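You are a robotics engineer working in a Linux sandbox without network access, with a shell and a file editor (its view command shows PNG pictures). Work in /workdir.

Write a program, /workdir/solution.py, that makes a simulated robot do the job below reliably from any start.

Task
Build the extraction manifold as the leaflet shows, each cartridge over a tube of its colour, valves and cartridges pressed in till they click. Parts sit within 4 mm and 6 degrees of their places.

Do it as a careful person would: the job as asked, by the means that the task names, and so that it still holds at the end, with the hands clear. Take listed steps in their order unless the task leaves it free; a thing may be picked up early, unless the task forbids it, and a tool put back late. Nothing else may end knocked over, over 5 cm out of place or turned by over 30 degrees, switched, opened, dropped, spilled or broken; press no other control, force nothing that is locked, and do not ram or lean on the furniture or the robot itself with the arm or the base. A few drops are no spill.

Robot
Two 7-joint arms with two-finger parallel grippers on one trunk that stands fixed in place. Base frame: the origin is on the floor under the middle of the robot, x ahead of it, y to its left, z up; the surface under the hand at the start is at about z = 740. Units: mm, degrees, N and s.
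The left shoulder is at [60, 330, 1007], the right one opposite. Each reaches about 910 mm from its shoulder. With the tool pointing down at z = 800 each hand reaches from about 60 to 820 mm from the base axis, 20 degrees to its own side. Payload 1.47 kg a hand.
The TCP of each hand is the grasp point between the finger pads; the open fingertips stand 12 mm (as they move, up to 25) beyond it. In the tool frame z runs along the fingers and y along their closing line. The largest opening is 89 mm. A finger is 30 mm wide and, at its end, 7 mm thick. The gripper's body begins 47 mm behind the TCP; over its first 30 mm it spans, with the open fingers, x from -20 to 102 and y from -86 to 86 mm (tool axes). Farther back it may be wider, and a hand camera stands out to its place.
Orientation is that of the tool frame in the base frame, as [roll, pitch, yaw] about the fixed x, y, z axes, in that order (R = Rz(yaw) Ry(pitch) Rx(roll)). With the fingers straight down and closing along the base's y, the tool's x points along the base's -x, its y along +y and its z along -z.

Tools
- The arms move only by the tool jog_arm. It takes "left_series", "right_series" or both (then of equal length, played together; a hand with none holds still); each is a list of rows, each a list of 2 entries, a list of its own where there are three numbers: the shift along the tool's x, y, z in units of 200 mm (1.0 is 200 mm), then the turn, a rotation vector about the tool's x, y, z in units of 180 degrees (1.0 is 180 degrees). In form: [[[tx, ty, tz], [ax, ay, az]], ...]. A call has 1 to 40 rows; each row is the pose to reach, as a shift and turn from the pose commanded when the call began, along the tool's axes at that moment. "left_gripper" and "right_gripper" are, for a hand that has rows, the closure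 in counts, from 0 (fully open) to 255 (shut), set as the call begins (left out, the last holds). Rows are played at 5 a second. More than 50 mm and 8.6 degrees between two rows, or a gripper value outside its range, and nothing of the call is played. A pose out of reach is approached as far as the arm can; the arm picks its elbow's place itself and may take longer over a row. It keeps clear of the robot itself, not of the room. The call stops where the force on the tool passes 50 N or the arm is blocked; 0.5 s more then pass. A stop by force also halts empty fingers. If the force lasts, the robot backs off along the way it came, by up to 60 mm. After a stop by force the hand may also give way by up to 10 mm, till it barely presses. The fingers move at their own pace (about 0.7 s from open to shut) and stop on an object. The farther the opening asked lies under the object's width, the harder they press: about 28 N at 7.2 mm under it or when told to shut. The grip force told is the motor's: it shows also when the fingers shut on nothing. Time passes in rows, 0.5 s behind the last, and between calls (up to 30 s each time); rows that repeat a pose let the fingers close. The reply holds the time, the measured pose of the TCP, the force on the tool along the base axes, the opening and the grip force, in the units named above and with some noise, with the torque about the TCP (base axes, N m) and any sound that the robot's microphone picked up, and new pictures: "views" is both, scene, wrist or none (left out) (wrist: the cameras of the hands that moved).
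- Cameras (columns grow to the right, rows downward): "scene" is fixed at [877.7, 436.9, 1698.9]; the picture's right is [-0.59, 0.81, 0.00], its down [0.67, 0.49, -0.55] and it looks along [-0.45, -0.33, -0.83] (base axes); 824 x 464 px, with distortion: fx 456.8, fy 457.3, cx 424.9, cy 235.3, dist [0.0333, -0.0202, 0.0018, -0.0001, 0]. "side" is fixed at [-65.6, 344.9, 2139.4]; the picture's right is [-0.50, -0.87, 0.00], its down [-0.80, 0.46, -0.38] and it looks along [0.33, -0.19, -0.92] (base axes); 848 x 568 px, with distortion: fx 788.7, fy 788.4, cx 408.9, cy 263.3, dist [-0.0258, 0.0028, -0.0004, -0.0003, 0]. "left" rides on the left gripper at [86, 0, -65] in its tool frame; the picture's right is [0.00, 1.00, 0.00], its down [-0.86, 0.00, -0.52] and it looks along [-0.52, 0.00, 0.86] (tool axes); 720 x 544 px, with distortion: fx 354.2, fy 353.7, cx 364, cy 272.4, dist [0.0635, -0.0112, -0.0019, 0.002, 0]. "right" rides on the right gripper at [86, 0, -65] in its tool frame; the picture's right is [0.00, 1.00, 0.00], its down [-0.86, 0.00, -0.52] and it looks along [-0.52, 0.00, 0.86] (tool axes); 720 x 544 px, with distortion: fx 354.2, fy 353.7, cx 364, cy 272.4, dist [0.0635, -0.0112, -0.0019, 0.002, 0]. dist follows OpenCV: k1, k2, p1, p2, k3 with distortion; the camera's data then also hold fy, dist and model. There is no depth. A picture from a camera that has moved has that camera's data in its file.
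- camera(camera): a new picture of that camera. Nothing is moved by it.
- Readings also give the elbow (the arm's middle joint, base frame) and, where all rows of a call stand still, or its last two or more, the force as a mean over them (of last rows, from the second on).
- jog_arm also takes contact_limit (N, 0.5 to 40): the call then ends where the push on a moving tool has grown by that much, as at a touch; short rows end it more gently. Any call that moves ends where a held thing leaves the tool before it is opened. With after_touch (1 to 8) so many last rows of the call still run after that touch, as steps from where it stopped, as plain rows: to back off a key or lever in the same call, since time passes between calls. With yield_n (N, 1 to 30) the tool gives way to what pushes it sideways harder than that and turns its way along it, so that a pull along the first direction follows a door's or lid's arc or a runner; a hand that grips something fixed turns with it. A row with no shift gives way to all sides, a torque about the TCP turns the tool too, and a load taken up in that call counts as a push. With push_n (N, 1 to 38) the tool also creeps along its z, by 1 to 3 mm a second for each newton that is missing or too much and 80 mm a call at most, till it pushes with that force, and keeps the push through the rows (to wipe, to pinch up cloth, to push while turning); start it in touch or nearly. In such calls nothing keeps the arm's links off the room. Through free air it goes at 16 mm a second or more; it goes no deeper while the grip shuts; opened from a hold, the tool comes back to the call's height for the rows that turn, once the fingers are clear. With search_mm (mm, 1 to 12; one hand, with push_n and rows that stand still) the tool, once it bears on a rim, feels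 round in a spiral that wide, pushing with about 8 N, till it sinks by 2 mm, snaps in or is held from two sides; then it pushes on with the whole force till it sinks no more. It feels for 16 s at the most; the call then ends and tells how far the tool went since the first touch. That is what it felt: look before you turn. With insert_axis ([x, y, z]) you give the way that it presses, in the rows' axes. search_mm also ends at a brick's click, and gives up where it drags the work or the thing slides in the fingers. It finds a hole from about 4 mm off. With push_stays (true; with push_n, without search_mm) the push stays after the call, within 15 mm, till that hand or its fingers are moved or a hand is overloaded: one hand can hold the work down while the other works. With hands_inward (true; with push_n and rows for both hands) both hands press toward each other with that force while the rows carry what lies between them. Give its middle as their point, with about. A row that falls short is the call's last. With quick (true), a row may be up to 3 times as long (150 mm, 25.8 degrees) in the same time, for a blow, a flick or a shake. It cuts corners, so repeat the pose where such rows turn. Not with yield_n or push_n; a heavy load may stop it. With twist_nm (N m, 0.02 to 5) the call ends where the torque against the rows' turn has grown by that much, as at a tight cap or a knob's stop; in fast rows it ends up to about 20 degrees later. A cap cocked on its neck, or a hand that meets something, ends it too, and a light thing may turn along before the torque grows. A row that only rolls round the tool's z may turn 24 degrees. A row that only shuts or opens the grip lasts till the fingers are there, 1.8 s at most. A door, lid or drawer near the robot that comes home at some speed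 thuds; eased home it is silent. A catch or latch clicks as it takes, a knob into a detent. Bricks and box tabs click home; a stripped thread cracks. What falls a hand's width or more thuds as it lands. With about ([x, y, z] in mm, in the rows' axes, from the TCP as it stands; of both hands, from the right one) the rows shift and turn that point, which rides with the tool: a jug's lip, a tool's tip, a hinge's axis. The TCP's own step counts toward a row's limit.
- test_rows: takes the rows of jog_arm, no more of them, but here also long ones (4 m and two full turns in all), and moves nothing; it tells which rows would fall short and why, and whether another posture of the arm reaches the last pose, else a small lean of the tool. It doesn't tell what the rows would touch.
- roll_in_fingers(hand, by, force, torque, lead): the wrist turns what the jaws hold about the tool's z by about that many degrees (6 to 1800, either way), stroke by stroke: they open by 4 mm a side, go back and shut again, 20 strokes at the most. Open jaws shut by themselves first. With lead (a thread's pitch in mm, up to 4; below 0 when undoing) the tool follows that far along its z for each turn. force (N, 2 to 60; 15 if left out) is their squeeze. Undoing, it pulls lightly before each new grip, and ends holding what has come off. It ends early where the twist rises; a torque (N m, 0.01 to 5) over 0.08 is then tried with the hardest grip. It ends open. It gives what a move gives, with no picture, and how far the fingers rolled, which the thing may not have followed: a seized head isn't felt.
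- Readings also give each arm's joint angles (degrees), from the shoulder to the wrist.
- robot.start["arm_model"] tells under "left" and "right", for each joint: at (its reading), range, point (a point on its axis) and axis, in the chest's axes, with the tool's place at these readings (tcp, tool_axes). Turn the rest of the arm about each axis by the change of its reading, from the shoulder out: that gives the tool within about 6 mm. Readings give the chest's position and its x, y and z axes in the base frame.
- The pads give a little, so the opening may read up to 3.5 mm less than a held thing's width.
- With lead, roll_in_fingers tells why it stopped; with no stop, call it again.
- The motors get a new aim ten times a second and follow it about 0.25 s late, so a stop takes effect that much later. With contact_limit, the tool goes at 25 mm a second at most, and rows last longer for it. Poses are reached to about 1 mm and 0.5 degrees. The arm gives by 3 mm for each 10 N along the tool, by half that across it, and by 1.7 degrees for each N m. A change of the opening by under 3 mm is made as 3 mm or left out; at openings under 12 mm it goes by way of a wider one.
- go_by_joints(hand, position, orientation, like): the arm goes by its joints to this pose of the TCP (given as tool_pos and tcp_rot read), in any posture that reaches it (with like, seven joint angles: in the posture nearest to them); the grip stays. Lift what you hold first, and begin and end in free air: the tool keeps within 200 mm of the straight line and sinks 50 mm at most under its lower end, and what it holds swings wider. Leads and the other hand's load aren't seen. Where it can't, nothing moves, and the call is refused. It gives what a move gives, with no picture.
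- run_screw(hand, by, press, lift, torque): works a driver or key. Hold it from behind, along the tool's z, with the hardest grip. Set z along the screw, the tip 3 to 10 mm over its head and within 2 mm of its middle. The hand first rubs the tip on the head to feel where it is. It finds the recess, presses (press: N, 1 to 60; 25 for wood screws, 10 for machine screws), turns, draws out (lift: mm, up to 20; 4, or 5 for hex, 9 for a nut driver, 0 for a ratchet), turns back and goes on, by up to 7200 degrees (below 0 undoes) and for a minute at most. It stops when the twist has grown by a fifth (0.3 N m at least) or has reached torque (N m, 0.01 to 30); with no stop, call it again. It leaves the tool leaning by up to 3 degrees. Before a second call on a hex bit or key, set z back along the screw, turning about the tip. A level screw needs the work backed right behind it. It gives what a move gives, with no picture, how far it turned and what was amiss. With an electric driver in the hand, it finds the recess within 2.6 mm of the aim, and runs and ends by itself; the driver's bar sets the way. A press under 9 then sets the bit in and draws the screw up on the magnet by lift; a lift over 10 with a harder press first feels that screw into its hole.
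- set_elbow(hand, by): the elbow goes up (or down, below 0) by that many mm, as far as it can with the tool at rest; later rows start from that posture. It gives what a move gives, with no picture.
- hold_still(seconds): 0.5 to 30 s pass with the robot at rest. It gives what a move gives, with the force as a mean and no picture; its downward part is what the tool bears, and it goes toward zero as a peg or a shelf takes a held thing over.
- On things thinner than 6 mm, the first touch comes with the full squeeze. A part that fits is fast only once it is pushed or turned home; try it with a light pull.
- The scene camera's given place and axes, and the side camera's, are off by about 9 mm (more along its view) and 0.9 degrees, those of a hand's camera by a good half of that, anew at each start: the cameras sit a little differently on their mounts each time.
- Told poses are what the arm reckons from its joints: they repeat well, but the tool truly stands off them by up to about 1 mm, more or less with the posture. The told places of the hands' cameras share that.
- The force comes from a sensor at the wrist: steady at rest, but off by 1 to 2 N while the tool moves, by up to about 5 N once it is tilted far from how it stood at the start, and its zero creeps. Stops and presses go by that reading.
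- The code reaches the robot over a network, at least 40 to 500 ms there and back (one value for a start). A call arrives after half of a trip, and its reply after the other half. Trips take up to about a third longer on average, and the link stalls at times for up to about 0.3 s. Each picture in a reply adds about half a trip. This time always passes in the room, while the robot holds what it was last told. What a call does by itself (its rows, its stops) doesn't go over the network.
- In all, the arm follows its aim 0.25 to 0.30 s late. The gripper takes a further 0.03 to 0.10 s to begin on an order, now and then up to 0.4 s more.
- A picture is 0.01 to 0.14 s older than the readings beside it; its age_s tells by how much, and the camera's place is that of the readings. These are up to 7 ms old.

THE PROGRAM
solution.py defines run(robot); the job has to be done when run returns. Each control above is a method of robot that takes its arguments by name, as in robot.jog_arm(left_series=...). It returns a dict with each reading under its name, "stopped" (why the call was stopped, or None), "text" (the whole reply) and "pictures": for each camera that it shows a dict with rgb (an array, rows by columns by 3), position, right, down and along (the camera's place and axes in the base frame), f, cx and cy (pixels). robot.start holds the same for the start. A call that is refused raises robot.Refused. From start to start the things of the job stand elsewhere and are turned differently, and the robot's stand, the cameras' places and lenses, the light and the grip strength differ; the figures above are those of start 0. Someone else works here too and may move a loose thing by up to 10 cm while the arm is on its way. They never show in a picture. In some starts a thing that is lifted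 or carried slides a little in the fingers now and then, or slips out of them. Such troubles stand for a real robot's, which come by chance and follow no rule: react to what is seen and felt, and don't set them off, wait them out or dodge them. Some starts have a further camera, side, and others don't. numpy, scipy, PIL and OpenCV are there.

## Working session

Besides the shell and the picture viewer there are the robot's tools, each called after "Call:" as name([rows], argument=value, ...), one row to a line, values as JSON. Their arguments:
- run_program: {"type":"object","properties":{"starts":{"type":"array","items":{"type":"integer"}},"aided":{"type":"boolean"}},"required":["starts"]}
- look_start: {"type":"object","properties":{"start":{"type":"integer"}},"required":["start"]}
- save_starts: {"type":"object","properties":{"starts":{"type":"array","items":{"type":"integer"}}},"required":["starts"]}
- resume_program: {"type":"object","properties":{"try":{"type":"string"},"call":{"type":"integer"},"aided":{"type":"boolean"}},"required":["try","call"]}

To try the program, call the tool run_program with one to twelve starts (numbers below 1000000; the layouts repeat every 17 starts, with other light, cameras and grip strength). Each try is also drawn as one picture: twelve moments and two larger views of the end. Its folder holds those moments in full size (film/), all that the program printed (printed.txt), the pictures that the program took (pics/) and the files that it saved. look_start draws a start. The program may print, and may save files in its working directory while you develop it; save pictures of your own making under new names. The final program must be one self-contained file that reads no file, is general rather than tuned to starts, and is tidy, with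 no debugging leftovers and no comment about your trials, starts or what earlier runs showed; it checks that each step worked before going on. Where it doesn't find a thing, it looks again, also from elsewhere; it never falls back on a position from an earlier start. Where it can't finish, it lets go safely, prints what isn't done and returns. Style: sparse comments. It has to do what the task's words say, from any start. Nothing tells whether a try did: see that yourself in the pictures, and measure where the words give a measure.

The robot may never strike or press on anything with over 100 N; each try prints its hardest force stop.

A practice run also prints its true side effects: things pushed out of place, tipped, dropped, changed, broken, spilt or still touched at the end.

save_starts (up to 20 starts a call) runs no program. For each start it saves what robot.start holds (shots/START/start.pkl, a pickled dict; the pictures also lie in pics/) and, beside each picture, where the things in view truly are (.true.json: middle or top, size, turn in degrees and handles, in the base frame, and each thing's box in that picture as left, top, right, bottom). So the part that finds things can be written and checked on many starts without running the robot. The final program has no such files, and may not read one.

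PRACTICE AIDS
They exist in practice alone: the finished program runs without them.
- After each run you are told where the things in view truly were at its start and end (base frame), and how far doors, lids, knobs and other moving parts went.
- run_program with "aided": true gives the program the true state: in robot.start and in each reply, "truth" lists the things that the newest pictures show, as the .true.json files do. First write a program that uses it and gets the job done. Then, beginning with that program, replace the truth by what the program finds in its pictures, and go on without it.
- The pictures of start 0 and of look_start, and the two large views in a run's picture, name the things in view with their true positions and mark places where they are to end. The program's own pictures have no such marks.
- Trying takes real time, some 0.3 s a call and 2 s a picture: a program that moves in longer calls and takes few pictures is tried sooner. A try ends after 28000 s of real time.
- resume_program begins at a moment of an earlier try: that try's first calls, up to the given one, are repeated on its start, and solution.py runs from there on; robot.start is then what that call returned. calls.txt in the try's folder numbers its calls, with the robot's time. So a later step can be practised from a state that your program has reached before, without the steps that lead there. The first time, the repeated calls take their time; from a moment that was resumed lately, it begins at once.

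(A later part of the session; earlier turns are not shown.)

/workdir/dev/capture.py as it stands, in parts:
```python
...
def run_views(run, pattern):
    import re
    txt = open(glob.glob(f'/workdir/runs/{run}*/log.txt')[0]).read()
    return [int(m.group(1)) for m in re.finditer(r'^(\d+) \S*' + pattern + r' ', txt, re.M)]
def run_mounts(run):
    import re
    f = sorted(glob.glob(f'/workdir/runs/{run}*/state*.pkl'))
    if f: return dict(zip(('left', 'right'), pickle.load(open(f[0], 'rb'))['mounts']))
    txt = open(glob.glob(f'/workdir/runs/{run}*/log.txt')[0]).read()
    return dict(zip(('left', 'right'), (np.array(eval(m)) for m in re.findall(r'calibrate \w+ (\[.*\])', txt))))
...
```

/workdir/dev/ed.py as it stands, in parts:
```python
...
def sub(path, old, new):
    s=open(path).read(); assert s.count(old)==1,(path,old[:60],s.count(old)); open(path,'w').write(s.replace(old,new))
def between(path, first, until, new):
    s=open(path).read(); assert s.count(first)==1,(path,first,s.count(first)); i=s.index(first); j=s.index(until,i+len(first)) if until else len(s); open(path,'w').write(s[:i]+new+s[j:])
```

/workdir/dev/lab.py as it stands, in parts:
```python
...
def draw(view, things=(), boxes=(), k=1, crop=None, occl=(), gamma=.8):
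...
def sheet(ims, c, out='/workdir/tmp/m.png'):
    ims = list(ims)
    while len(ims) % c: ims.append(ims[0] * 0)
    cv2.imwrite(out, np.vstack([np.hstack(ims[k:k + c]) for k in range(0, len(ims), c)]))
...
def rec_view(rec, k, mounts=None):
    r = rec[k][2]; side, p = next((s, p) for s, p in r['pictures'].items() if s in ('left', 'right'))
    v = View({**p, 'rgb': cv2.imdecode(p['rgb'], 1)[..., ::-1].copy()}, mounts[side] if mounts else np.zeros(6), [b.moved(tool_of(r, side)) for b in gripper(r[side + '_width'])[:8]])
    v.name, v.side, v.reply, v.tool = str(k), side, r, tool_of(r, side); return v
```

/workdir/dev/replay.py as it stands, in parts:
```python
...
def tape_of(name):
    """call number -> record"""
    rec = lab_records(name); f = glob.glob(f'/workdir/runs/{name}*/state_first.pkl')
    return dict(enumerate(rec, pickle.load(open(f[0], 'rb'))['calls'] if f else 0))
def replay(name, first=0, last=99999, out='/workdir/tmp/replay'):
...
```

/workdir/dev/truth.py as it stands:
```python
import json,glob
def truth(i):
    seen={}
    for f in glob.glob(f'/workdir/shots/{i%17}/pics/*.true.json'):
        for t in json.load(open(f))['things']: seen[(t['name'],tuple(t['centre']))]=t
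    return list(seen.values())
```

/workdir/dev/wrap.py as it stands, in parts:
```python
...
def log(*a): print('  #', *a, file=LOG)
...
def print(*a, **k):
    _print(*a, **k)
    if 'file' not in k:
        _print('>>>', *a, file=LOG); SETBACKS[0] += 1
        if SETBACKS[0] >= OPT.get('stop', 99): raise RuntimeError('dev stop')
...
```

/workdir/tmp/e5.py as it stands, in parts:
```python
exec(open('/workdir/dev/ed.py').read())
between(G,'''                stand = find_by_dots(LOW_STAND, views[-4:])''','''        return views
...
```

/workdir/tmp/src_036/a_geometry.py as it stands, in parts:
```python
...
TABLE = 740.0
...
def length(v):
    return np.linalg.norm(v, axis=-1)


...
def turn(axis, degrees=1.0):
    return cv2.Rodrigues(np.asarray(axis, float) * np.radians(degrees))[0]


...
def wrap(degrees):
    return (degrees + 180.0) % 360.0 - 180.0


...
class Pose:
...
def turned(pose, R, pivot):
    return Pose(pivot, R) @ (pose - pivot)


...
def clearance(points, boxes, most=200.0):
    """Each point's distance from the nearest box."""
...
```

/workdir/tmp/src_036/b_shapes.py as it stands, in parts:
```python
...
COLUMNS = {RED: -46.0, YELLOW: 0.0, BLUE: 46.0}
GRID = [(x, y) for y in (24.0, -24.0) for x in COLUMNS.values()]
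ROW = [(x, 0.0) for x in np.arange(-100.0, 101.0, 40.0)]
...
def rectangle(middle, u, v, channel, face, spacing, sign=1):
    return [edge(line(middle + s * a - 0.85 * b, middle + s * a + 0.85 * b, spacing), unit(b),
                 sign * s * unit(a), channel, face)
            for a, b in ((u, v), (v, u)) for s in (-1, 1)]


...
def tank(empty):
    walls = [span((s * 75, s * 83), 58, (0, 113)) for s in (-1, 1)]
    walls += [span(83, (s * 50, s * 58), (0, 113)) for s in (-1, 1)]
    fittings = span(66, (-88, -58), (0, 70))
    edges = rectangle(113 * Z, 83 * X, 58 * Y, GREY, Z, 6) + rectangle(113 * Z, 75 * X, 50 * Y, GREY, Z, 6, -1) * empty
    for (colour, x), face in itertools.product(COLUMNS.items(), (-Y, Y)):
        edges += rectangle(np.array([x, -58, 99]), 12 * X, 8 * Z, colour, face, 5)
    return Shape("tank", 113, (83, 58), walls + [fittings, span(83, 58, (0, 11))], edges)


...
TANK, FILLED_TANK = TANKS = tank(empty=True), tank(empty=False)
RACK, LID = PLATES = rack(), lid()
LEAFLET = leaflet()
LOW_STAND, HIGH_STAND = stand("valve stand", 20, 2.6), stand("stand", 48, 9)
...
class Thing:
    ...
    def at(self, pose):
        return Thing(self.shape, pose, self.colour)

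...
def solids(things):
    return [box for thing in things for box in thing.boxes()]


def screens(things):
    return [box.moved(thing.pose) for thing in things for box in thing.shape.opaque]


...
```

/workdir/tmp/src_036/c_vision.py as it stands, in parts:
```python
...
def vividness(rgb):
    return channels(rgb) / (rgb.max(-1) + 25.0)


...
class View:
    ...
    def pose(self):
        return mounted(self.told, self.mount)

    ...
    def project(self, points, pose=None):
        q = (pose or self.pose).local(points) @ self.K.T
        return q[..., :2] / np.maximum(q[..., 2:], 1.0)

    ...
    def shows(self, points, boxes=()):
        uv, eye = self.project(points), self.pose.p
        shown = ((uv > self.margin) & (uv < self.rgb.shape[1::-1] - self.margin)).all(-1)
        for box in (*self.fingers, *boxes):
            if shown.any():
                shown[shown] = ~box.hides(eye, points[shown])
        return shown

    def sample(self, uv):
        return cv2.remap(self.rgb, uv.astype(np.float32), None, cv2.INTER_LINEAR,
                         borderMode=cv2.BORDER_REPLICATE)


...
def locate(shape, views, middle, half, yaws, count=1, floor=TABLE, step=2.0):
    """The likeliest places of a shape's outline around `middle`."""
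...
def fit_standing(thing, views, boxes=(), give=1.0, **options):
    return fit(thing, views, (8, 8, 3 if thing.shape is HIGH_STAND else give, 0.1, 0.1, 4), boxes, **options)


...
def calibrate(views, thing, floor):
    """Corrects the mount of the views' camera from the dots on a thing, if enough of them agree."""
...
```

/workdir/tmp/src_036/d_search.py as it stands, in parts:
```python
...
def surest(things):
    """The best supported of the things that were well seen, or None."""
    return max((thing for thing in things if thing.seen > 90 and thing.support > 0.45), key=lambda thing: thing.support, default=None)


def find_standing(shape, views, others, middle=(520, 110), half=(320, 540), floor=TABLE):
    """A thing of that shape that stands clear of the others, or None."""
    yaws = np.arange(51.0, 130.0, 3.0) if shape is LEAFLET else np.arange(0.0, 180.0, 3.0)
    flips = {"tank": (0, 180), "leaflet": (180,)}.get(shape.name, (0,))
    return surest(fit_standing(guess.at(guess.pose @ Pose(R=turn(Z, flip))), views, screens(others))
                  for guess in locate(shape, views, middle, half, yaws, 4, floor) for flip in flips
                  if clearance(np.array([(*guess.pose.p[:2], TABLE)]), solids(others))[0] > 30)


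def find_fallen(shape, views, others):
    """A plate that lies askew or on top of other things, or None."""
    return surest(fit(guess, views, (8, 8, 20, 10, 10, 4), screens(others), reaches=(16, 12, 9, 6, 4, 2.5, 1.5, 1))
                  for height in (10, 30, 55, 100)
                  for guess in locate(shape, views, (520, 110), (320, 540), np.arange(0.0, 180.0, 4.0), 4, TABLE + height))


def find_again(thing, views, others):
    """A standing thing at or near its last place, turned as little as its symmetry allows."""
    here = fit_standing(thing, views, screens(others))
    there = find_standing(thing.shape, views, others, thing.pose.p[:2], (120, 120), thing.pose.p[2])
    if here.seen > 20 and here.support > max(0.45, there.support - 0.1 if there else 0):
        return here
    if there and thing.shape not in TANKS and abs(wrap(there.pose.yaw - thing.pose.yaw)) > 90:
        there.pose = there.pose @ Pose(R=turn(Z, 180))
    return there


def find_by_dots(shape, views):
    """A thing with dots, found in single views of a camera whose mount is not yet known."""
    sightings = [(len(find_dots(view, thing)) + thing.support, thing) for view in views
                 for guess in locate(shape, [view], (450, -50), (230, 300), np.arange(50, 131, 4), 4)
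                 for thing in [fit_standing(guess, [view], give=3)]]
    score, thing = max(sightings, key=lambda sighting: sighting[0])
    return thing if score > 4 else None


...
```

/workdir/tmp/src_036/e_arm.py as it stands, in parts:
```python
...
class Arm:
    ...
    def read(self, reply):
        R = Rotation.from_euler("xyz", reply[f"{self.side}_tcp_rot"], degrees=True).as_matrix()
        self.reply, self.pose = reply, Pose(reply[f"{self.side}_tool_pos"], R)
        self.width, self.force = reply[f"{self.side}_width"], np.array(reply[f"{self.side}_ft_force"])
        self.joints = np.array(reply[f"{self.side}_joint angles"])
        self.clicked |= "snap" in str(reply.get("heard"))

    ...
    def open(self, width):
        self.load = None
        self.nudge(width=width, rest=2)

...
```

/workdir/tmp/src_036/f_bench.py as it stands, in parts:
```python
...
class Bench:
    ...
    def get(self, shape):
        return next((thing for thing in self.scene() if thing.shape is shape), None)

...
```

```bash
cd /workdir && cat tmp/a7.py; cat dev/lab.py | head -80; ls runs | tail -30
```

```text
"""first survey, offline, from the tape's pictures"""
exec(open('/workdir/dev/replay.py').read())
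import re
def first_survey(run):
    T=tape_of(run); M={'left':np.zeros(6),'right':np.zeros(6)}
    txt=open(glob.glob(f'/workdir/runs/{run}*/log.txt')[0]).read()
    calls=[(int(a),b,c) for a,b,c in re.findall(r'^(\d+) (survey>overview\S*look) (\w)',txt,re.M)]
    views=[]
    for side in 'lr':
        mine=[c for c in calls if c[2]==side]; ks=[c[0] for c in mine[:4]]
        for c in mine[4:]:
            if 'circle' not in c[1]: break
            ks.append(c[0])
        V=[rec_view(T,k,M) for k in ks]
        stand=find_by_dots(LOW_STAND,V[:4]); ok=calibrate(V,stand,TABLE); views+=V
        print('  ',side,ok,V[0].mount.round(2))
    return T,M,views
def standing_of(views):
    high=[v for v in views if v.pose.p[2]>1100]; standing=[]
    for shape in (LOW_STAND, HIGH_STAND, HIGH_STAND, LID, RACK, TANK, LEAFLET):
        area = ((760, 200), (140, 330)) if shape is LEAFLET else ()
        t=find_standing(shape,high,standing,*area)
        if t: standing.append(t)
        else: print('   NO',shape.name)
    return standing
if __name__=='__main__':
  for f in sorted(sum((glob.glob(f'/workdir/runs/{a}*/log.txt') for a in sys.argv[1:]),[])):
    run=f.split('/')[-2]; print(run,flush=True)
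    T,M,views=first_survey(run); stood=standing_of(views)
    print('  ',' '.join(f'{t}:{t.support:.2f}/z{t.pose.p[2]-740:.1f}' for t in stood))
    rods=find_rods((VALVE,CARTRIDGE,TUBE),views,stood)
    for shape in (VALVE,CARTRIDGE,TUBE): print('  ',shape.name,[round(float(r.support),2) for r in rods if r.shape is shape],flush=True)
    del T
import glob, pickle, sys, time, json
sys.path.insert(0, '/workdir/dev')
for _f in sorted(glob.glob('/workdir/src/*.py')): exec(compile(open(_f).read(), _f, 'exec'))
np.set_printoptions(precision=2, suppress=True, linewidth=200)
from truth import truth
def load(name, mounts):
    d = pickle.load(open(name + '.pkl', 'rb')); d['rgb'] = cv2.imread(name + '.png')[..., ::-1].copy(); r = d['reply']
    side = min(('left', 'right'), key=lambda s: length(np.array(r[s + '_tool_pos']) - d['position']) if s + '_tool_pos' in r else 1e9)
    side = d.get('side', side)
    tool = Pose(r[side + '_tool_pos'], Rotation.from_euler('xyz', r[side + '_tcp_rot'], degrees=True).as_matrix())
    v = View(d, mounts[side], [b.moved(tool) for b in gripper(r[side + '_width'])[:8]])
    v.tool, v.side, v.name, v.reply = tool, side, name.split('/')[-1], r
    return v
def load_start(i):
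    mounts = {'left': np.zeros(6), 'right': np.zeros(6)}
    return {f.split('/')[-1][:-4]: load(f[:-4], mounts) for f in sorted(glob.glob(f'/workdir/data/{i}/*.pkl'))}, mounts
def draw(view, things=(), boxes=(), k=1, crop=None, occl=(), gamma=.8):
    im = cv2.resize((255 * (view.rgb[..., ::-1] / 255.) ** gamma).astype(np.uint8), None, fx=k, fy=k, interpolation=cv2.INTER_CUBIC)
    px = lambda uv: tuple(np.round((np.array(uv) + .5) * k - .5).astype(int).clip(-9999, 9999).tolist())
    for b in boxes:
        c = np.array(list(itertools.product((-1, 1), repeat=3))); uv = view.project(b.pose(c * b.half))
        for i in range(8):
            for j in range(i):
                if (c[i] != c[j]).sum() == 1: cv2.line(im, px(uv[i]), px(uv[j]), (0, 255, 255), 1)
    for t in things:
        m = match_edges(view, t, t.pose, 1, occl)
        if m is None: continue
        for uv, c in zip(view.project(t.pose(m[0])), m[3]): cv2.circle(im, px(uv), 1, (255, 255, 0) if c > .5 else (255, 0, 255), -1)
    if crop is not None:
        c = px(view.project(np.array(crop[0], float))); im = cv2.getRectSubPix(im, (crop[1], crop[1]), (float(c[0]), float(c[1])))
    cv2.putText(im, view.name, (3, 12), 0, .4, (0, 255, 0)); return im
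def sheet(ims, c, out='/workdir/tmp/m.png'):
    ims = list(ims)
    while len(ims) % c: ims.append(ims[0] * 0)
    cv2.imwrite(out, np.vstack([np.hstack(ims[k:k + c]) for k in range(0, len(ims), c)]))
def load_all(i):
    V, M = load_start(i); MM = pickle.load(open('/workdir/tmp/mounts.pkl', 'rb'))
    for s in M: M[s][:] = MM[i][s]
    shapes = {s.name: s for s in (LEAFLET, LOW_STAND, HIGH_STAND, LID, RACK, TANK)}
    return V, M, [Thing(shapes[n], Pose(p, R)) for n, p, R in pickle.load(open('/workdir/tmp/scenes.pkl', 'rb'))[i]]
def load_rods(i):
    shapes = {s.name: s for s in (VALVE, CARTRIDGE, TUBE)}
    return [Thing(shapes[n], Pose(p, R), c) for n, p, R, c in pickle.load(open(f'/workdir/tmp/rods{i}.pkl', 'rb'))]
def roll_of(t):
    return heading(frame(t.pose.R[:, 2], Z).T @ t.pose.R[:, 0])
def records(run):
    out = []
    for name in sorted(glob.glob(glob.glob(f'/workdir/runs/{run}*/log.txt')[0][:-7] + 'rec*.pkl')):
        with open(name, 'rb') as f:
            while True:
                try: out.append(pickle.load(f))
                except EOFError: break
    return out
def tool_of(r, side): return Pose(r[side + '_tool_pos'], Rotation.from_euler('xyz', r[side + '_tcp_rot'], degrees=True).as_matrix())
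def rec_view(rec, k, mounts=None):
    r = rec[k][2]; side, p = next((s, p) for s, p in r['pictures'].items() if s in ('left', 'right'))
    v = View({**p, 'rgb': cv2.imdecode(p['rgb'], 1)[..., ::-1].copy()}, mounts[side] if mounts else np.zeros(6), [b.moved(tool_of(r, side)) for b in gripper(r[side + '_width'])[:8]])
    v.name, v.side, v.reply, v.tool = str(k), side, r, tool_of(r, side); return v
030_start45
030_start6
031_start46
031_start47
031_start48
031_start49
031_start50
031_start52
031_start54
031_start56
031_start58
031_start59
031_start60
031_start62
032_start49
033_start49
034_start49
035_start49
036_start63
036_start64
036_start65
036_start66
036_start67
036_start68
036_start69
036_start70
036_start71
036_start73
036_start74
036_start79
```

```bash
cd /workdir && cat build.py dev/hooks.py dev/wrap.py dev/ed.py; cat dev/capture.py; df -h /workdir | tail -1
```

```text
import glob, sys
src = '\n\n'.join(open(f).read() for f in sorted(glob.glob('/workdir/src/*.py')))
if len(sys.argv) > 1:
    args = sys.argv[2:]
    replay = [a for a in args if ':' in a]
    for a in args:
        if a.endswith('.py'): src += '\n\n' + open(a).read()
    src += '\n\nOPT = %r\n' % {a.split('=')[0]: int(a.split('=')[1]) for a in args if '=' in a}
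    src += '\n\nREPLAY = %r\n' % (replay[0] if replay else None) + open('/workdir/dev/wrap.py').read()
open('/workdir/solution.py', 'w').write(src)
def near_truth(name, p):
    ts = [t for t in TRUTH.get('now', []) if name in t['name']]
    return min(ts, key=lambda t: length(np.array(t['centre']) - p)) if ts else None
def describe(t):
    if t is None: return 'None'
    if isinstance(t.shape, Rod):
        c = t.pose((3.5, 0, 17.5) if t.shape is VALVE else (0, 0, t.shape.length / 2)); s = f'{t} {c} ax {t.pose.R[:, 2].round(2).tolist()} x {t.pose.R[:, 0].round(2).tolist()}'
    else:
        c = t.pose((0, -15, 56.5) if t.shape in TANKS else (0, 0, {RACK: 48, LID: 29.5}.get(t.shape, 0))); s = f'{t} {c} yaw {t.pose.yaw:.1f}'
    tr = near_truth(t.shape.name, c)
    if tr and length(np.array(tr['centre']) - c) < 25: s += f" TRUE err {c - tr['centre']} yaw {tr['yaw']} tilt {tr['tilt']}"
    return s + f' sup {t.support:.2f}/{t.seen}'
def trace(owner, name, show):
    f = getattr(owner, name) if owner else globals()[name]
    def logged(*a, **k):
        r = f(*a, **k)
        try: log(name, show(r, *a))
        except Exception as e: log(name, 'hook failed', repr(e))
        return r
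    setattr(owner, name, logged) if owner else globals().__setitem__(name, logged)
trace(None, 'calibrate', lambda r, v, *a: f'{r} {v[0].mount.round(2).tolist()}')
trace(None, 'find_again', lambda r, t, *a: describe(r) + (f' moved {r.pose.p - t.pose.p}' if r else ''))
trace(None, 'measure_offered', lambda r, t, v, b, axes: describe(r) + f' shift {(r.pose.p - t.pose.p) @ axes} roll {heading(r.pose.R[:, 0] @ axes):.0f} tilt {np.degrees(r.pose.R[:, 2] @ axes)[:2]}')
trace(None, 'measure_held', lambda r, t, v, axes: describe(r) + f' tipshift {(r.pose(r.shape.length * Z) - t.pose(r.shape.length * Z)) @ axes} roll {heading(r.pose.R[:, 0] @ axes):.1f} tilt {np.degrees(r.pose.R[:, 2] @ axes)[:2]}')
trace(Job, 'inspect_rod', lambda r, *a: describe(r))
trace(Job, 'survey', lambda r, s, *a: ' '.join(f'{t}{t.pose.p[:2].round().astype(int).tolist()}{t.support:.2f}' for t in s.bench.standing + s.bench.loose))
trace(Job, 'grasp_for', lambda g, s, rod, *a: g and f'{rod} {g.arm.side} final {g.final} open {g.opening} yaw {wrap(heading(-g.pose.R[:, 0]) - heading(rod.pose.R[:, 2])):.0f} lean {np.degrees(np.arccos(-g.pose.R[2, 2].clip(-1, 1))):.0f} room {g.room(s.bench.boxes(but=rod)):.1f}')
trace(None, 'measure_slide', lambda r, t, v, axes: f'{r:.2f} ' + describe(t).split('] ')[-1])
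trace(None, 'measure_seated', lambda r, t, *a: f'{r} dz {r.tip[2] - t.tip[2]:.1f} lean {lean(r):.1f} roll {wrap(r.pose.yaw - t.pose.yaw):.1f} yaw {wrap(r.pose.yaw + 90):.1f} ' + describe(r).split('TRUE')[-1])
trace(Job, 'press', lambda r, s, goal, *a: f'height {s.left.pose.p[2] - goal.p[2]:.1f} in {r} click {s.left.clicked} goal {goal.p}')
trace(Job, 'put', lambda r, s, step: '=' * 20 + describe(s.bench.parts[step]))
trace(None, 'find_strays', lambda r, *a: ' | '.join(f'{s.middle} dir {heading(s.pose.R[:, 2]):.0f} seen {s.seen:.0f}' for s in r))
trace(None, 'grasp_anyhow', lambda g, rod, *a: g and f'{rod} {g.arm.side} at {g.pose.p} open {g.opening} yaw {wrap(heading(-g.pose.R[:, 0]) - heading(rod.pose.R[:, 2])):.0f}')
OPT = globals().get('OPT', {})
import pickle, time as _time, traceback, sys as _sys, os as _os
np.set_printoptions(precision=1, suppress=True, linewidth=220)
LOG = open('log.txt', 'w', buffering=1); CALLS = [0]; TRUTH = {}
def log(*a): print('  #', *a, file=LOG)
def pack(reply):
    r = dict(reply)
    r['pictures'] = {k: {**p, 'rgb': cv2.imencode('.png', p['rgb'][..., ::-1], [cv2.IMWRITE_PNG_COMPRESSION, 1])[1]} for k, p in (reply.get('pictures') or {}).items() if k in ('left', 'right', 'scene')}
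    return r
def unpack(r):
    return {**r, 'pictures': {k: {**p, 'rgb': cv2.imdecode(p['rgb'], 1)[..., ::-1].copy()} for k, p in r['pictures'].items()}}
def records(path):
    import glob
    out = []
    for name in sorted(glob.glob(path[:-4] + '*.pkl')):
        with open(name, 'rb') as f:
            while True:
                try: out.append(pickle.load(f))
                except EOFError: break
    return out
class EndOfTape(BaseException): pass
class Recorder:
    def __init__(s, robot, tape=None, out='rec.pkl'):
        s.robot, s.tape, s.out = robot, tape or [], open(out, 'wb')
        s.Refused = robot.Refused if robot else type('Refused', (Exception,), {})
        first = s.tape.pop(0) if s.tape else ('start', {}, pack(robot.start))
        pickle.dump(first, s.out); s.start = unpack(first[2])
    def __getattr__(s, name):
        def call(**kw):
            CALLS[0] += 1
            if s.tape:
                n, _, r = s.tape.pop(0)
                if n != name: log('TAPE MISMATCH', n, name); raise EndOfTape
            elif s.robot is None: raise EndOfTape
            else:
                try: r = pack(getattr(s.robot, name)(**kw))
                except s.Refused as e: r = str(e)
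            if s.out.tell() > 25e6: s.out.close(); s.out = open('rec%05d.pkl' % CALLS[0], 'wb')
            pickle.dump((name, kw, r), s.out); s.out.flush()
            f = _sys._getframe(1); stack = []
            while f:
                if f.f_code.co_name not in ('nudge', 'play', 'command', 'run', 'persist', 'build', 'put', '<module>', 'plain_run', 'logged', '<genexpr>', '<listcomp>') and 'self' in f.f_locals: stack.append(f.f_code.co_name)
                f = f.f_back
            side = kw.get('hand') or ('left' if 'left_series' in kw else 'right')
            if isinstance(r, str):
                print(CALLS[0], '>'.join(stack[::-1]), 'REFUSED', r[:200], file=LOG); raise s.Refused(r)
            extra = [l[:70] for l in r['text'].split('\n') if not l.startswith(('left', 'right', 'chest', 'time', 'picture', 'truth')) and 'changed by as much' not in l and l.strip()]
            print(CALLS[0], '>'.join(stack[::-1][-4:]), side[0], np.array(r[side + '_tool_pos']), 'F', np.array(r[side + '_ft_force']), 'w', r[side + '_width'],
                  'PIC' if r['pictures'] else '', 'touch' if 'changed by as much' in r['text'] else '', *extra, file=LOG)
            if r.get('truth'): TRUTH['now'] = r['truth']
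            return unpack(r)
        return call
_print = print
def print(*a, **k):
    _print(*a, **k)
    if 'file' not in k:
        _print('>>>', *a, file=LOG); SETBACKS[0] += 1
        if SETBACKS[0] >= OPT.get('stop', 99): raise RuntimeError('dev stop')
SETBACKS = [0]
if _os.path.exists('/workdir/dev/hooks.py'): exec(open('/workdir/dev/hooks.py').read())
STATE = {}
SHAPES = {s.name: s for s in (LEAFLET, LOW_STAND, HIGH_STAND, LID, RACK, TANK, VALVE, CARTRIDGE, TUBE)}
def save_state(job):
    b = job.bench; pk = lambda t: (t.shape.name, t.pose.p, t.pose.R, t.colour)
    out = {k: [pk(t) for t in getattr(b, k)] for k in ('standing', 'loose')}
    out['built'] = [pk(t) for t in b.manifold()]
    out.update(front=b.front, mounts=[a.mount for a in job.arms], surveys=job.surveys, calls=CALLS[0])
    pickle.dump(out, open(f'state{CALLS[0]}.pkl', 'wb')); log('state', CALLS[0])
def load_state(job, st):
    un = lambda k: [Thing(SHAPES[n], Pose(p, R), c) for n, p, R, c in st[k]]
    b = job.bench; b.standing, b.loose = un('standing'), un('loose'); b.tank, *rest = un('built')
    for t in rest:
        b.parts[min((s for s in itertools.chain(*STAGES) if s.shape is t.shape), key=lambda s: length(b.tank.pose(s.place().p) - t.pose.p))] = t
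    if rest: b.tank.shape = FILLED_TANK
    b.front, job.surveys = st['front'], st['surveys']
    for a, m in zip(job.arms, st['mounts']): a.mount[:] = m
if 'Job' in globals():
    _init, _persist = Job.__init__, Job.persist
    def _new_init(self, robot):
        _init(self, robot)
        if STATE: load_state(self, STATE)
    def _new_persist(job, action, *args):
        arg = args[0] if args else None
        if isinstance(arg, Step) and arg in job.bench.parts: return True
        if STATE and isinstance(arg, list) and CALLS[0] == STATE['calls'] and (not OPT.get('audit') or len(job.bench.parts) != {TUBE: 7, VALVE: 14, CARTRIDGE: 20}[arg[0].shape]): return True
        if STATE and not args and CALLS[0] == STATE['calls'] and action.__name__ == 'sight_lid' and len(job.bench.parts) > 8: return True
        if job.bench.tank: save_state(job)
        if isinstance(arg, Step) and len(job.bench.parts) >= OPT.get('upto', 99): raise RuntimeError('dev upto')
        return _persist(job, action, *args)
    Job.__init__, Job.persist = _new_init, _new_persist
plain_run = run
def run(robot):
    tape = None
    if REPLAY and REPLAY.count(':') == 1:
        path, n = REPLAY.split(':'); tape = records(f'/workdir/runs/{path}/rec.pkl')[:int(n) + 1]
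    elif REPLAY:
        path, _, n = REPLAY.split(':'); STATE.update(pickle.load(open(f'/workdir/runs/{path}/state{n}.pkl', 'rb'))); CALLS[0] = int(n)
        pickle.dump(STATE, open('state_first.pkl', 'wb'))
    t0 = _time.time()
    try: plain_run(Recorder(robot, tape))
    except Exception: _print(traceback.format_exc()[-300:]); traceback.print_exc(file=LOG)
    _print('calls', CALLS[0], 'real %.0f cpu %.0f' % (_time.time() - t0, _time.process_time()))
B,C,D,E_,F,G=[f'/workdir/src/{n}.py' for n in ('b_shapes','c_vision','d_search','e_arm','f_bench','g_job')]
A='/workdir/src/a_geometry.py'
def sub(path, old, new):
    s=open(path).read(); assert s.count(old)==1,(path,old[:60],s.count(old)); open(path,'w').write(s.replace(old,new))
def between(path, first, until, new):
    s=open(path).read(); assert s.count(first)==1,(path,first,s.count(first)); i=s.index(first); j=s.index(until,i+len(first)) if until else len(s); open(path,'w').write(s[:i]+new+s[j:])
"""capture(run, names, last) -> list of (name, call, args, result) by replaying a tape with the src that the run used"""
def run_views(run, pattern):
    import re
    txt = open(glob.glob(f'/workdir/runs/{run}*/log.txt')[0]).read()
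    return [int(m.group(1)) for m in re.finditer(r'^(\d+) \S*' + pattern + r' ', txt, re.M)]
def run_mounts(run):
    import re
    f = sorted(glob.glob(f'/workdir/runs/{run}*/state*.pkl'))
    if f: return dict(zip(('left', 'right'), pickle.load(open(f[0], 'rb'))['mounts']))
    txt = open(glob.glob(f'/workdir/runs/{run}*/log.txt')[0]).read()
    return dict(zip(('left', 'right'), (np.array(eval(m)) for m in re.findall(r'calibrate \w+ (\[.*\])', txt))))
def true_of(r, name, p):
    ts = [t for t in r.get('truth', []) if name in t['name']]
    return min(ts, key=lambda t: length(np.array(t['centre']) - p)) if ts else None
/dev/vda        252G  6.7G   75G   9% /
```

```bash
cd /workdir && cat > tmp/d1.py <<'EOF'
exec(open('/workdir/dev/replay.py').read())
import re
def labels(tank, views):
    places = tank.pose([(x, -58, 99) for x in COLUMNS.values()])[None]
    return sum(np.diag(vividness(v.sample(v.project(places)))[list(COLUMNS), 0]) @ v.shows(places)[0] for v in views)
for f in sorted(sum((glob.glob(f'/workdir/runs/{a}*/log.txt') for a in sys.argv[1:]),[])):
    run=f.split('/')[-2]
    T=tape_of(run); M=run_mounts(run)
    ks=run_views(run,'survey>overview>look')[:8]
    V=[rec_view(T,k,M) for k in ks]
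    tr=[t for k in ks for t in T[k][2].get('truth',[]) if 'tank' in t['name']]
    if not tr: print(run,'no truth'); continue
    g=locate(TANK,V,(520,110),(320,540),np.arange(0,180,3.),4)
    g=min(g,key=lambda t:length(t.pose.p[:2]-tr[0]['centre'][:2]))
    out=[]
    for flip in (0,180):
        t=fit_standing(g.at(g.pose@Pose(R=turn(Z,flip))),V)
        out.append((abs(wrap(t.pose.yaw-tr[0]['yaw']))>90, f'{t.support:.2f}/{t.seen} labels {labels(t,V):.2f}'))
    print(run, 'right', sorted(out)[0][1], '| wrong', sorted(out)[1][1], flush=True)
EOF
python3 tmp/d1.py 036 031
```

```text
031_start46 right 0.84/770 labels 6.03 | wrong 0.68/809 labels -0.17
031_start47 right 0.77/861 labels 6.17 | wrong 0.67/780 labels -0.17
031_start48 right 0.86/851 labels 5.76 | wrong 0.70/877 labels 0.26
031_start49 right 0.77/809 labels 7.40 | wrong 0.65/727 labels -0.04
031_start50 right 0.90/930 labels 10.03 | wrong 0.77/892 labels -0.01
031_start52 right 0.59/826 labels 5.02 | wrong 0.57/726 labels -0.21
031_start54 right 0.35/646 labels 3.53 | wrong 0.32/572 labels -0.04
031_start56 right 0.83/722 labels 4.47 | wrong 0.74/700 labels 0.04
031_start58 right 0.83/867 labels 5.00 | wrong 0.69/797 labels -0.23
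031_start59 right 0.79/781 labels 5.23 | wrong 0.67/779 labels 0.11
031_start60 right 0.79/574 labels 2.73 | wrong 0.64/578 labels -0.07
031_start62 right 0.57/706 labels 4.39 | wrong 0.48/709 labels 0.12
036_start63 right 0.61/879 labels 1.50 | wrong 0.49/920 labels -0.54
036_start64 right 0.88/1058 labels 8.53 | wrong 0.84/936 labels -0.09
036_start65 right 0.86/855 labels 5.22 | wrong 0.70/902 labels -0.12
036_start66 right 0.87/832 labels 7.06 | wrong 0.76/746 labels -0.09
036_start67 right 0.68/919 labels 7.82 | wrong 0.56/876 labels -0.03
036_start68 right 0.82/726 labels 3.84 | wrong 0.64/769 labels 0.16
036_start69 right 0.88/800 labels 6.77 | wrong 0.79/733 labels -0.52
036_start70 right 0.84/757 labels 5.43 | wrong 0.66/826 labels -0.22
036_start71 right 0.86/582 labels 6.13 | wrong 0.70/541 labels -0.40
036_start73 right 0.82/713 labels 4.69 | wrong 0.73/703 labels -0.17
036_start74 right 0.78/736 labels 6.98 | wrong 0.70/670 labels -0.82
036_start79 right 0.78/746 labels 6.03 | wrong 0.67/716 labels -0.07
```

```bash
cd /workdir && cat > tmp/e.py <<'EOF'
exec(open('/workdir/dev/ed.py').read())
between(D,'def find_standing(','def find_fallen(','''def turn_to_labels(tank, views):
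    """The tank turned so that its coloured labels are where the views show them."""
    def score(pose):
        labels = pose([[(x, *LABELS) for x in COLUMNS.values()]])
        return sum(np.diag(vividness(view.sample(view.project(labels)))[list(COLUMNS), 0]) @ view.shows(labels)[0]
                   for view in views)

    return tank.at(max(tank.pose, tank.pose @ Pose(R=turn(Z, 180)), key=score))


def find_standing(shape, views, others, middle=(520, 110), half=(320, 540), floor=TABLE, yaw=None):
    """A thing of that shape that stands clear of the others, or None; `yaw` is how it was last turned."""
    yaws = np.arange(231.0, 310.0, 3.0) if shape is LEAFLET else np.arange(-90.0, 90.0, 3.0) + (yaw or 0)
    guesses = [guess for guess in locate(shape, views, middle, half, yaws, 4, floor)
               if clearance(np.array([(*guess.pose.p[:2], TABLE)]), solids(others))[0] > 30]
    if shape is TANK and yaw is None:
        guesses = [turn_to_labels(guess, views) for guess in guesses]
    return surest(fit_standing(guess, views, screens(others)) for guess in guesses)


''')
between(D,'def find_again(','def find_by_dots(','''def find_again(thing, views, others):
    """A standing thing at or near its last place, or None."""
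    here, place = fit_standing(thing, views, screens(others)), thing.pose.p
    there = find_standing(thing.shape, views, others, place[:2], (120, 120), place[2], thing.pose.yaw)
    return here if here.seen > 20 and here.support > max(0.45, there.support - 0.1 if there else 0) else there


''')
sub(B,'edges += rectangle(np.array([x, -58, 99]), 12 * X, 8 * Z, colour, face, 5)','edges += rectangle(np.array([x, *LABELS]), 12 * X, 8 * Z, colour, face, 5)')
sub(B,'GRID = [','LABELS = -58.0, 99.0\nGRID = [')
EOF
python3 tmp/e.py; grep -n "find_again\|find_standing" src/*.py; grep -n "find_again" runs/036_start64/log.txt | head -12; grep -n "inspect>.*look" runs/036_start64/log.txt | head
```

```text
src/d_search.py:18:def find_standing(shape, views, others, middle=(520, 110), half=(320, 540), floor=TABLE, yaw=None):
src/d_search.py:35:def find_again(thing, views, others):
src/d_search.py:38:    there = find_standing(thing.shape, views, others, place[:2], (120, 120), place[2], thing.pose.yaw)
src/f_bench.py:55:        found = find_again(thing, views, others)
src/g_job.py:104:                thing = find_standing(shape, high, others, *area)
99:  # find_again tank [546.8 167.5 796.1] yaw -177.3 TRUE err [0.8 0.5 0.1] yaw -177.0 tilt 0 sup 0.92/342 moved [ 1.1  0.2 -0.1]
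104:  # find_again rack [529.2 387.4 788.7] yaw 84.5 TRUE err [0.2 0.4 0.7] yaw -95.0 tilt 0 sup 0.94/330 moved [0.1 0.  0.1]
129:  # find_again stand [ 554.8 -138.9  742.2] yaw 89.5 sup 0.61/258 moved [ 0.6  1.1 -0.1]
140:  # find_again tank [546.5 167.3 796.5] yaw -177.4 TRUE err [0.5 0.3 0.5] yaw -177.0 tilt 0 sup 0.84/76 moved [-0.4 -0.2  0.4]
157:  # find_again stand [ 554.7 -139.3  742. ] yaw 89.6 sup 0.70/220 moved [-0.  -0.4 -0.2]
168:  # find_again tank [546.4 167.2 795.8] yaw -177.3 TRUE err [ 0.4  0.2 -0.2] yaw -177.0 tilt 0 sup 0.93/91 moved [-0.5 -0.3 -0.3]
185:  # find_again stand [ 555.2 -139.1  741.8] yaw 89.5 sup 0.69/268 moved [ 0.5  0.2 -0.1]
196:  # find_again tank [546.5 167.1 795.5] yaw -177.3 TRUE err [ 0.5  0.1 -0.5] yaw -177.0 tilt 0 sup 0.86/109 moved [-0.4 -0.5 -0.5]
213:  # find_again stand [ 555.6 -138.8  741.6] yaw 89.6 sup 0.79/263 moved [ 0.4  0.3 -0.2]
224:  # find_again tank [546.4 168.  796.1] yaw -177.4 TRUE err [0.4 1.  0.1] yaw -177.0 tilt 0 sup 0.93/57 moved [-0.4  0.5 -0. ]
241:  # find_again stand [ 555.8 -138.5  741.8] yaw 89.6 sup 0.82/241 moved [0.2 0.3 0.2]
252:  # find_again tank [546.3 167.2 795.6] yaw -177.3 TRUE err [ 0.3  0.2 -0.4] yaw -177.0 tilt 0 sup 0.94/96 moved [-0.5 -0.4 -0.4]
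96:89 put_plate>inspect>views_of>look l [ 508.5  166.9 1051. ] F [ 0.2  0.1 -0.1] w 88.7 PIC 
98:91 put_plate>inspect>views_of>look l [ 638.1  119.5 1030.6] F [0.1 0.2 0. ] w 88.7 PIC 
101:93 put_plate>inspect>views_of>look l [490.2 382.3 997.6] F [ 0.3 -0.3 -0.2] w 88.7 PIC 
103:95 put_plate>inspect>views_of>look l [625.9 398.4 976.3] F [0.  0.  0.2] w 88.7 PIC 
306:239 put_plate>inspect>views_of>look l [ 509.8  166.1 1050.4] F [0.7 0.  0.5] w 88.3 PIC 
308:241 put_plate>inspect>views_of>look l [ 639.5  119.2 1029.5] F [ 0.4 -0.1  0.5] w 88.3 PIC 
311:243 put_plate>inspect>views_of>look l [ 510.2  166.  1050.8] F [ 0.5 -0.1  0.4] w 88.3 PIC 
313:245 put_plate>inspect>views_of>look l [ 639.1  119.2 1030.3] F [ 0.4 -0.2  0.7] w 88.3 PIC 
316:247 put_plate>inspect>views_of>look l [371.4 378.8 978.1] F [ 0.8 -0.1  0. ] w 88.3 PIC 
318:249 put_plate>inspect>views_of>look l [345.9 344.4 978. ] F [0.5 0.3 0.3] w 88.3 PIC 
```

```bash
cd /workdir && cat > tmp/d2.py <<'EOF'
exec(open('/workdir/dev/replay.py').read())
import re
for f in sorted(sum((glob.glob(f'/workdir/runs/{a}*/log.txt') for a in sys.argv[1:]),[])):
    run=f.split('/')[-2]
    T=tape_of(run); M=run_mounts(run)
    ks=run_views(run,'survey>overview>look')[:8]
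    V=[rec_view(T,k,M) for k in ks]
    tr=[t for k in ks for t in T[k][2].get('truth',[]) if 'tank' in t['name']]
    standing=[]
    for shape in (LOW_STAND, HIGH_STAND, HIGH_STAND, LID, RACK, TANK, LEAFLET):
        area = ((760, 200), (140, 330)) if shape is LEAFLET else ()
        t=find_standing(shape,V,standing,*area)
        if t: standing.append(t)
        else: print('   NO',shape.name)
    tank=[t for t in standing if t.shape is TANK]
    if not tank: continue
    tank=tank[0]
    L=tank.pose([[(x,*LABELS) for x in COLUMNS.values()]])
    per=sum(np.diag(vividness(v.sample(v.project(L)))[list(COLUMNS), 0]) * v.shows(L)[0] for v in V)
    print(run,'yaw err %.1f'%wrap(tank.pose.yaw-tr[0]['yaw']),per,' '.join(f'{t}:{t.support:.2f}' for t in standing),flush=True)
    if run=='036_start64':
        tank.shape=FILLED_TANK
        r=find_again(tank,[rec_view(T,k,M) for k in (239,241)],[t for t in standing if t.shape not in (FILLED_TANK,RACK)]); print('   again',r.pose.p,r.pose.yaw,r.support)
EOF
python3 tmp/d2.py 036 031
```

```text
Traceback (most recent call last):
  File "/workdir/tmp/d2.py", line 12, in <module>
    t=find_standing(shape,V,standing,*area)
  File "/workdir/src/d_search.py", line 21, in find_standing
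    guesses = [guess for guess in locate(shape, views, middle, half, yaws, 4, floor)
                                  ~~~~~~^^^^^^^^^^^^^^^^^^^^^^^^^^^^^^^^^^^^^^^^^^^^
  File "/workdir/src/c_vision.py", line 95, in locate
    found.append(Thing(shape, standing(*places[peak][:2], yaws[which[peak]], floor)))
                              ~~~~~~~~^^^^^^^^^^^^^^^^^^^^^^^^^^^^^^^^^^^^^^^^^^^^^
TypeError: 'list' object is not callable
```

```bash
cd /workdir && sed -i 's/\bstanding=\[\]/stood=[]/; s/V,standing,/V,stood,/; s/standing.append/stood.append/; s/in standing/in stood/g' tmp/d2.py && python3 tmp/d2.py 036 031
```

```text
031_start46 yaw err 0.4 [2.27 2.32 1.45] valve stand:0.72 stand:0.78 stand:0.58 lid:0.74 rack:0.73 tank:0.84 leaflet:0.47
031_start47 yaw err 0.0 [1.53 2.59 2.05] valve stand:0.94 stand:0.76 stand:0.67 lid:0.93 rack:0.84 tank:0.77 leaflet:0.63
031_start48 yaw err -0.1 [2.72 2.07 0.97] valve stand:0.76 stand:0.92 stand:0.66 lid:0.98 rack:0.89 tank:0.86 leaflet:0.85
031_start49 yaw err -0.3 [2.69 2.85 1.87] valve stand:0.92 stand:0.77 stand:0.75 lid:0.99 rack:0.90 tank:0.77 leaflet:0.82
   NO stand
031_start50 yaw err -0.3 [4.14 4.05 1.84] valve stand:0.87 stand:0.68 lid:0.95 rack:0.85 tank:0.90 leaflet:0.75
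031_start52 yaw err 0.0 [2.09 1.97 0.96] valve stand:0.55 stand:0.59 stand:0.52 lid:0.95 rack:0.75 tank:0.59 leaflet:0.76
   NO lid
   NO rack
   NO tank
031_start56 yaw err 0.3 [1.62 1.22 1.63] valve stand:0.73 stand:0.86 stand:0.77 lid:0.99 rack:0.91 tank:0.83 leaflet:0.92
031_start58 yaw err 0.4 [1.42 2.03 1.56] valve stand:0.75 stand:0.91 stand:0.72 lid:0.99 rack:0.85 tank:0.83 leaflet:0.88
031_start59 yaw err 0.2 [1.82 2.07 1.33] valve stand:0.69 stand:0.75 stand:0.59 lid:0.95 rack:0.83 tank:0.79 leaflet:0.86
031_start60 yaw err 0.5 [0.96 1.   0.77] valve stand:0.88 stand:0.71 stand:0.65 lid:0.96 rack:0.72 tank:0.79 leaflet:0.79
031_start62 yaw err 0.4 [1.12 1.6  1.67] valve stand:0.71 stand:0.56 stand:0.55 lid:0.79 rack:0.88 tank:0.57 leaflet:0.57
   NO stand
036_start63 yaw err 0.4 [0.5  0.65 0.35] valve stand:0.52 stand:0.63 lid:0.65 rack:0.70 tank:0.61 leaflet:0.51
   NO stand
036_start64 yaw err 0.0 [2.77 3.32 2.44] valve stand:0.50 stand:0.49 lid:0.92 rack:0.90 tank:0.88 leaflet:0.62
   again [546.95 152.38 739.95] -176.92554898654842 0.8880750890957811
036_start65 yaw err -0.2 [1.88 2.18 1.16] valve stand:0.75 stand:0.86 stand:0.71 lid:1.00 rack:0.89 tank:0.86 leaflet:0.85
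036_start66 yaw err -0.4 [2.17 2.85 2.03] valve stand:0.88 stand:0.78 stand:0.73 lid:0.98 rack:0.90 tank:0.87 leaflet:0.82
   NO stand
   NO leaflet
036_start67 yaw err 0.2 [3.75 2.79 1.28] valve stand:0.62 stand:0.56 lid:0.60 rack:0.62 tank:0.68
036_start68 yaw err -0.5 [1.6  1.63 0.61] valve stand:0.96 stand:0.80 stand:0.65 lid:0.97 rack:0.89 tank:0.82 leaflet:0.76
036_start69 yaw err 0.2 [2.69 2.68 1.4 ] valve stand:0.89 stand:0.79 stand:0.65 lid:1.00 rack:0.86 tank:0.88 leaflet:0.79
036_start70 yaw err 0.0 [2.46 1.93 1.04] valve stand:0.96 stand:0.78 stand:0.74 lid:0.99 rack:0.82 tank:0.84 leaflet:0.71
036_start71 yaw err 0.6 [1.65 2.33 2.15] valve stand:0.86 stand:0.74 stand:0.64 lid:0.93 rack:0.85 tank:0.86 leaflet:0.68
036_start73 yaw err 0.3 [1.67 1.61 1.42] valve stand:0.77 stand:0.89 stand:0.76 lid:1.00 rack:0.85 tank:0.82 leaflet:0.88
036_start74 yaw err 0.6 [2.77 2.45 1.77] valve stand:0.74 stand:0.82 stand:0.68 lid:0.91 rack:0.87 tank:0.78 leaflet:0.82
036_start79 yaw err 0.4 [2.03 1.86 2.14] valve stand:0.95 stand:0.77 stand:0.70 lid:0.98 rack:0.86 tank:0.78 leaflet:0.82
```

```bash
cd /workdir; for r in 031_start50 031_start54 036_start63 036_start64 036_start67; do echo == $r; grep -n ">>>\|# calibrate\|# survey" runs/$r/log.txt | head -7 | cut -c1-330; done
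```

```text
== 031_start50
22:  # calibrate False [0.0, 0.0, 0.0, 0.0, 0.0, 0.0]
23:>>> Setback: the left camera could not be calibrated
46:  # calibrate False [0.0, 0.0, 0.0, 0.0, 0.0, 0.0]
47:>>> Setback: the left camera could not be calibrated
70:  # calibrate False [0.0, 0.0, 0.0, 0.0, 0.0, 0.0]
71:>>> Setback: the left camera could not be calibrated
94:  # calibrate False [0.0, 0.0, 0.0, 0.0, 0.0, 0.0]
== 031_start54
22:  # calibrate True [4.68, -3.05, -0.46, -1.17, 0.23, 0.3]
46:  # calibrate True [-3.39, -1.87, -2.32, 0.12, -0.06, -0.35]
47:>>> Setback: the tank is not to be seen
68:>>> Setback: the tank is not to be seen
89:>>> Setback: the tank is not to be seen
110:>>> Setback: the rack is not to be seen
131:>>> Setback: the tank is not to be seen
== 036_start63
23:  # calibrate False [0.0, 0.0, 0.0, 0.0, 0.0, 0.0]
24:>>> Setback: the left camera could not be calibrated
45:  # calibrate False [0.0, 0.0, 0.0, 0.0, 0.0, 0.0]
46:>>> Setback: the left camera could not be calibrated
67:  # calibrate False [0.0, 0.0, 0.0, 0.0, 0.0, 0.0]
68:>>> Setback: the left camera could not be calibrated
89:  # calibrate False [0.0, 0.0, 0.0, 0.0, 0.0, 0.0]
== 036_start64
22:  # calibrate False [0.0, 0.0, 0.0, 0.0, 0.0, 0.0]
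23:>>> Setback: the left camera could not be calibrated
46:  # calibrate False [0.0, 0.0, 0.0, 0.0, 0.0, 0.0]
47:>>> Setback: the left camera could not be calibrated
70:  # calibrate True [3.47, 2.37, -2.68, -0.2, 0.75, 0.19]
92:  # calibrate True [3.07, 0.62, -1.67, -0.21, -0.47, -0.19]
93:  # survey valve stand[334, -140]0.97 stand[444, -140]0.77 stand[554, -140]0.65 lid[341, 374]0.87 rack[529, 387]0.84 leaflet[709, 143]0.69 valve[282, 19]0.92 valve[286, -250]0.91 blue cartridge[342, 86]0.90 yellow cartridge[501, 25]0.89 red cartridge[474, -318]0.88 valve[655, -106]0.88 valve[350, 201]0.88 blue cartridge[305, 
== 036_start67
22:  # calibrate False [0.0, 0.0, 0.0, 0.0, 0.0, 0.0]
23:>>> Setback: the left camera could not be calibrated
46:  # calibrate True [0.61, 1.91, 6.63, 0.41, 0.02, -0.5]
68:  # calibrate True [3.28, 2.24, 5.0, 0.02, 0.07, 0.71]
69:  # survey valve stand[385, -139]0.86 stand[605, -139]0.65 stand[496, -139]0.63 lid[387, 454]0.56 rack[589, 347]0.64 leaflet[744, 195]0.54 yellow cartridge[332, -312]0.93 blue cartridge[554, -224]0.92 valve[328, -24]0.91 valve[518, -1]0.91 valve[416, 1]0.89 valve[440, -157]0.84 valve[320, -174]0.81 red cartridge[601, -348]0.8
357:  # calibrate True [0.13, 0.01, 8.02, -0.17, 0.12, 0.1]
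```

```bash
cd /workdir && sed -n 1,42p src/d_search.py; cat tmp/c3.py
```

```text
# ---------------------------------------------------------------- search

def surest(things):
    """The best supported of the things that were well seen, or None."""
    return max((thing for thing in things if thing.seen > 90 and thing.support > 0.45), key=lambda thing: thing.support, default=None)


def turn_to_labels(tank, views):
    """The tank turned so that its coloured labels are where the views show them."""
    def score(pose):
        labels = pose([[(x, *LABELS) for x in COLUMNS.values()]])
        return sum(np.diag(vividness(view.sample(view.project(labels)))[list(COLUMNS), 0]) @ view.shows(labels)[0]
                   for view in views)

    return tank.at(max(tank.pose, tank.pose @ Pose(R=turn(Z, 180)), key=score))


def find_standing(shape, views, others, middle=(520, 110), half=(320, 540), floor=TABLE, yaw=None):
    """A thing of that shape that stands clear of the others, or None; `yaw` is how it was last turned."""
    yaws = np.arange(231.0, 310.0, 3.0) if shape is LEAFLET else np.arange(-90.0, 90.0, 3.0) + (yaw or 0)
    guesses = [guess for guess in locate(shape, views, middle, half, yaws, 4, floor)
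               if clearance(np.array([(*guess.pose.p[:2], TABLE)]), solids(others))[0] > 30]
    if shape is TANK and yaw is None:
        guesses = [turn_to_labels(guess, views) for guess in guesses]
    return surest(fit_standing(guess, views, screens(others)) for guess in guesses)


def find_fallen(shape, views, others):
    """A plate that lies askew or on top of other things, or None."""
    return surest(fit(guess, views, (8, 8, 20, 10, 10, 4), screens(others), reaches=(16, 12, 9, 6, 4, 2.5, 1.5, 1))
                  for height in (10, 30, 55, 100)
                  for guess in locate(shape, views, (520, 110), (320, 540), np.arange(0.0, 180.0, 4.0), 4, TABLE + height))


def find_again(thing, views, others):
    """A standing thing at or near its last place, or None."""
    here, place = fit_standing(thing, views, screens(others)), thing.pose.p
    there = find_standing(thing.shape, views, others, place[:2], (120, 120), place[2], thing.pose.yaw)
    return here if here.seen > 20 and here.support > max(0.45, there.support - 0.1 if there else 0) else there


def find_by_dots(shape, views):
exec(open('/workdir/dev/replay.py').read())
import re
for f in sorted(sum((glob.glob(f'/workdir/runs/{a}*/log.txt') for a in sys.argv[1:]),[])):
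    run=f.split('/')[-2]; txt=open(f).read(); T=[]
    with open(f[:-7]+'rec.pkl','rb') as fh:
        while True:
            try: T.append(pickle.load(fh))
            except EOFError: break
    parts=txt.split('# calibrate')
    for j,part in enumerate(parts[:-1]):
        ks=[int(a) for a in re.findall(r'^(\d+) \S*overview\S*look ',part,re.M)]
        if len(ks)<5 or max(ks)>=len(T) or j>3: continue
        M={'left':np.zeros(6),'right':np.zeros(6)}; V=[rec_view(T,k,M) for k in ks]
        s0=find_by_dots(LOW_STAND,V[:4]); s=find_by_dots(LOW_STAND,V[4:]); ok=calibrate(V,s,TABLE)
        print(run,V[0].side,len(V),s0.pose.p[:2].round(),s.pose.p[:2].round(),ok,V[0].mount,'was',parts[j+1].split('\n')[0],flush=True)
```

```bash
cd /workdir && cat > tmp/d3.py <<'EOF'
exec(open('/workdir/dev/replay.py').read())
import re
run='031_start54'; T=tape_of(run)
txt=open(f'/workdir/runs/{run}/log.txt').read()
parts=txt.split('# calibrate'); M={'left':np.zeros(6),'right':np.zeros(6)}; views=[]
for part in parts[:2]:
    ks=[int(a) for a in re.findall(r'^(\d+) \S*overview\S*look ',part,re.M)]
    V=[rec_view(T,k,M) for k in ks]
    s=find_by_dots(LOW_STAND,V[4:]); print(ks,calibrate(V,s,TABLE),V[0].mount); views+=V
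high=[v for v in views if v.pose.p[2]>1100]; stood=[]
for shape in (LOW_STAND, HIGH_STAND, HIGH_STAND, LID, RACK, TANK, LEAFLET):
    area = ((760, 200), (140, 330)) if shape is LEAFLET else ()
    t=find_standing(shape,high,stood,*area)
    print(shape.name, t and (t.pose.p, t.support))
    if t: stood.append(t)
sheet([draw(v,stood) for v in high[:4]],2)
EOF
python3 tmp/d3.py
```

```text
[3, 5, 7, 9, 11, 15, 17, 19, 21] True [ 4.01  1.23  6.68  0.04  0.42 -0.12]
[24, 26, 28, 30, 32, 37, 40, 42, 44] True [-3.16 -1.33 -6.14  0.07 -0.09 -0.4 ]
valve stand (array([384.81, -89.66, 740.65]), np.float64(0.8854498142279468))
stand (array([495.27, -89.5 , 738.13]), np.float64(0.80841108730851))
stand (array([ 596.7 , -112.91,  742.89]), np.float64(0.7016437610116807))
lid (array([380.74, 509.28, 739.95]), np.float64(0.9172113289760349))
rack (array([663.07, 440.2 , 740.87]), np.float64(0.8826684106558371))
tank (array([386.18, 276.94, 740.4 ]), np.float64(0.8510173555551646))
leaflet (array([763.62, 122.37, 739.4 ]), np.float64(0.755464194416291))
```

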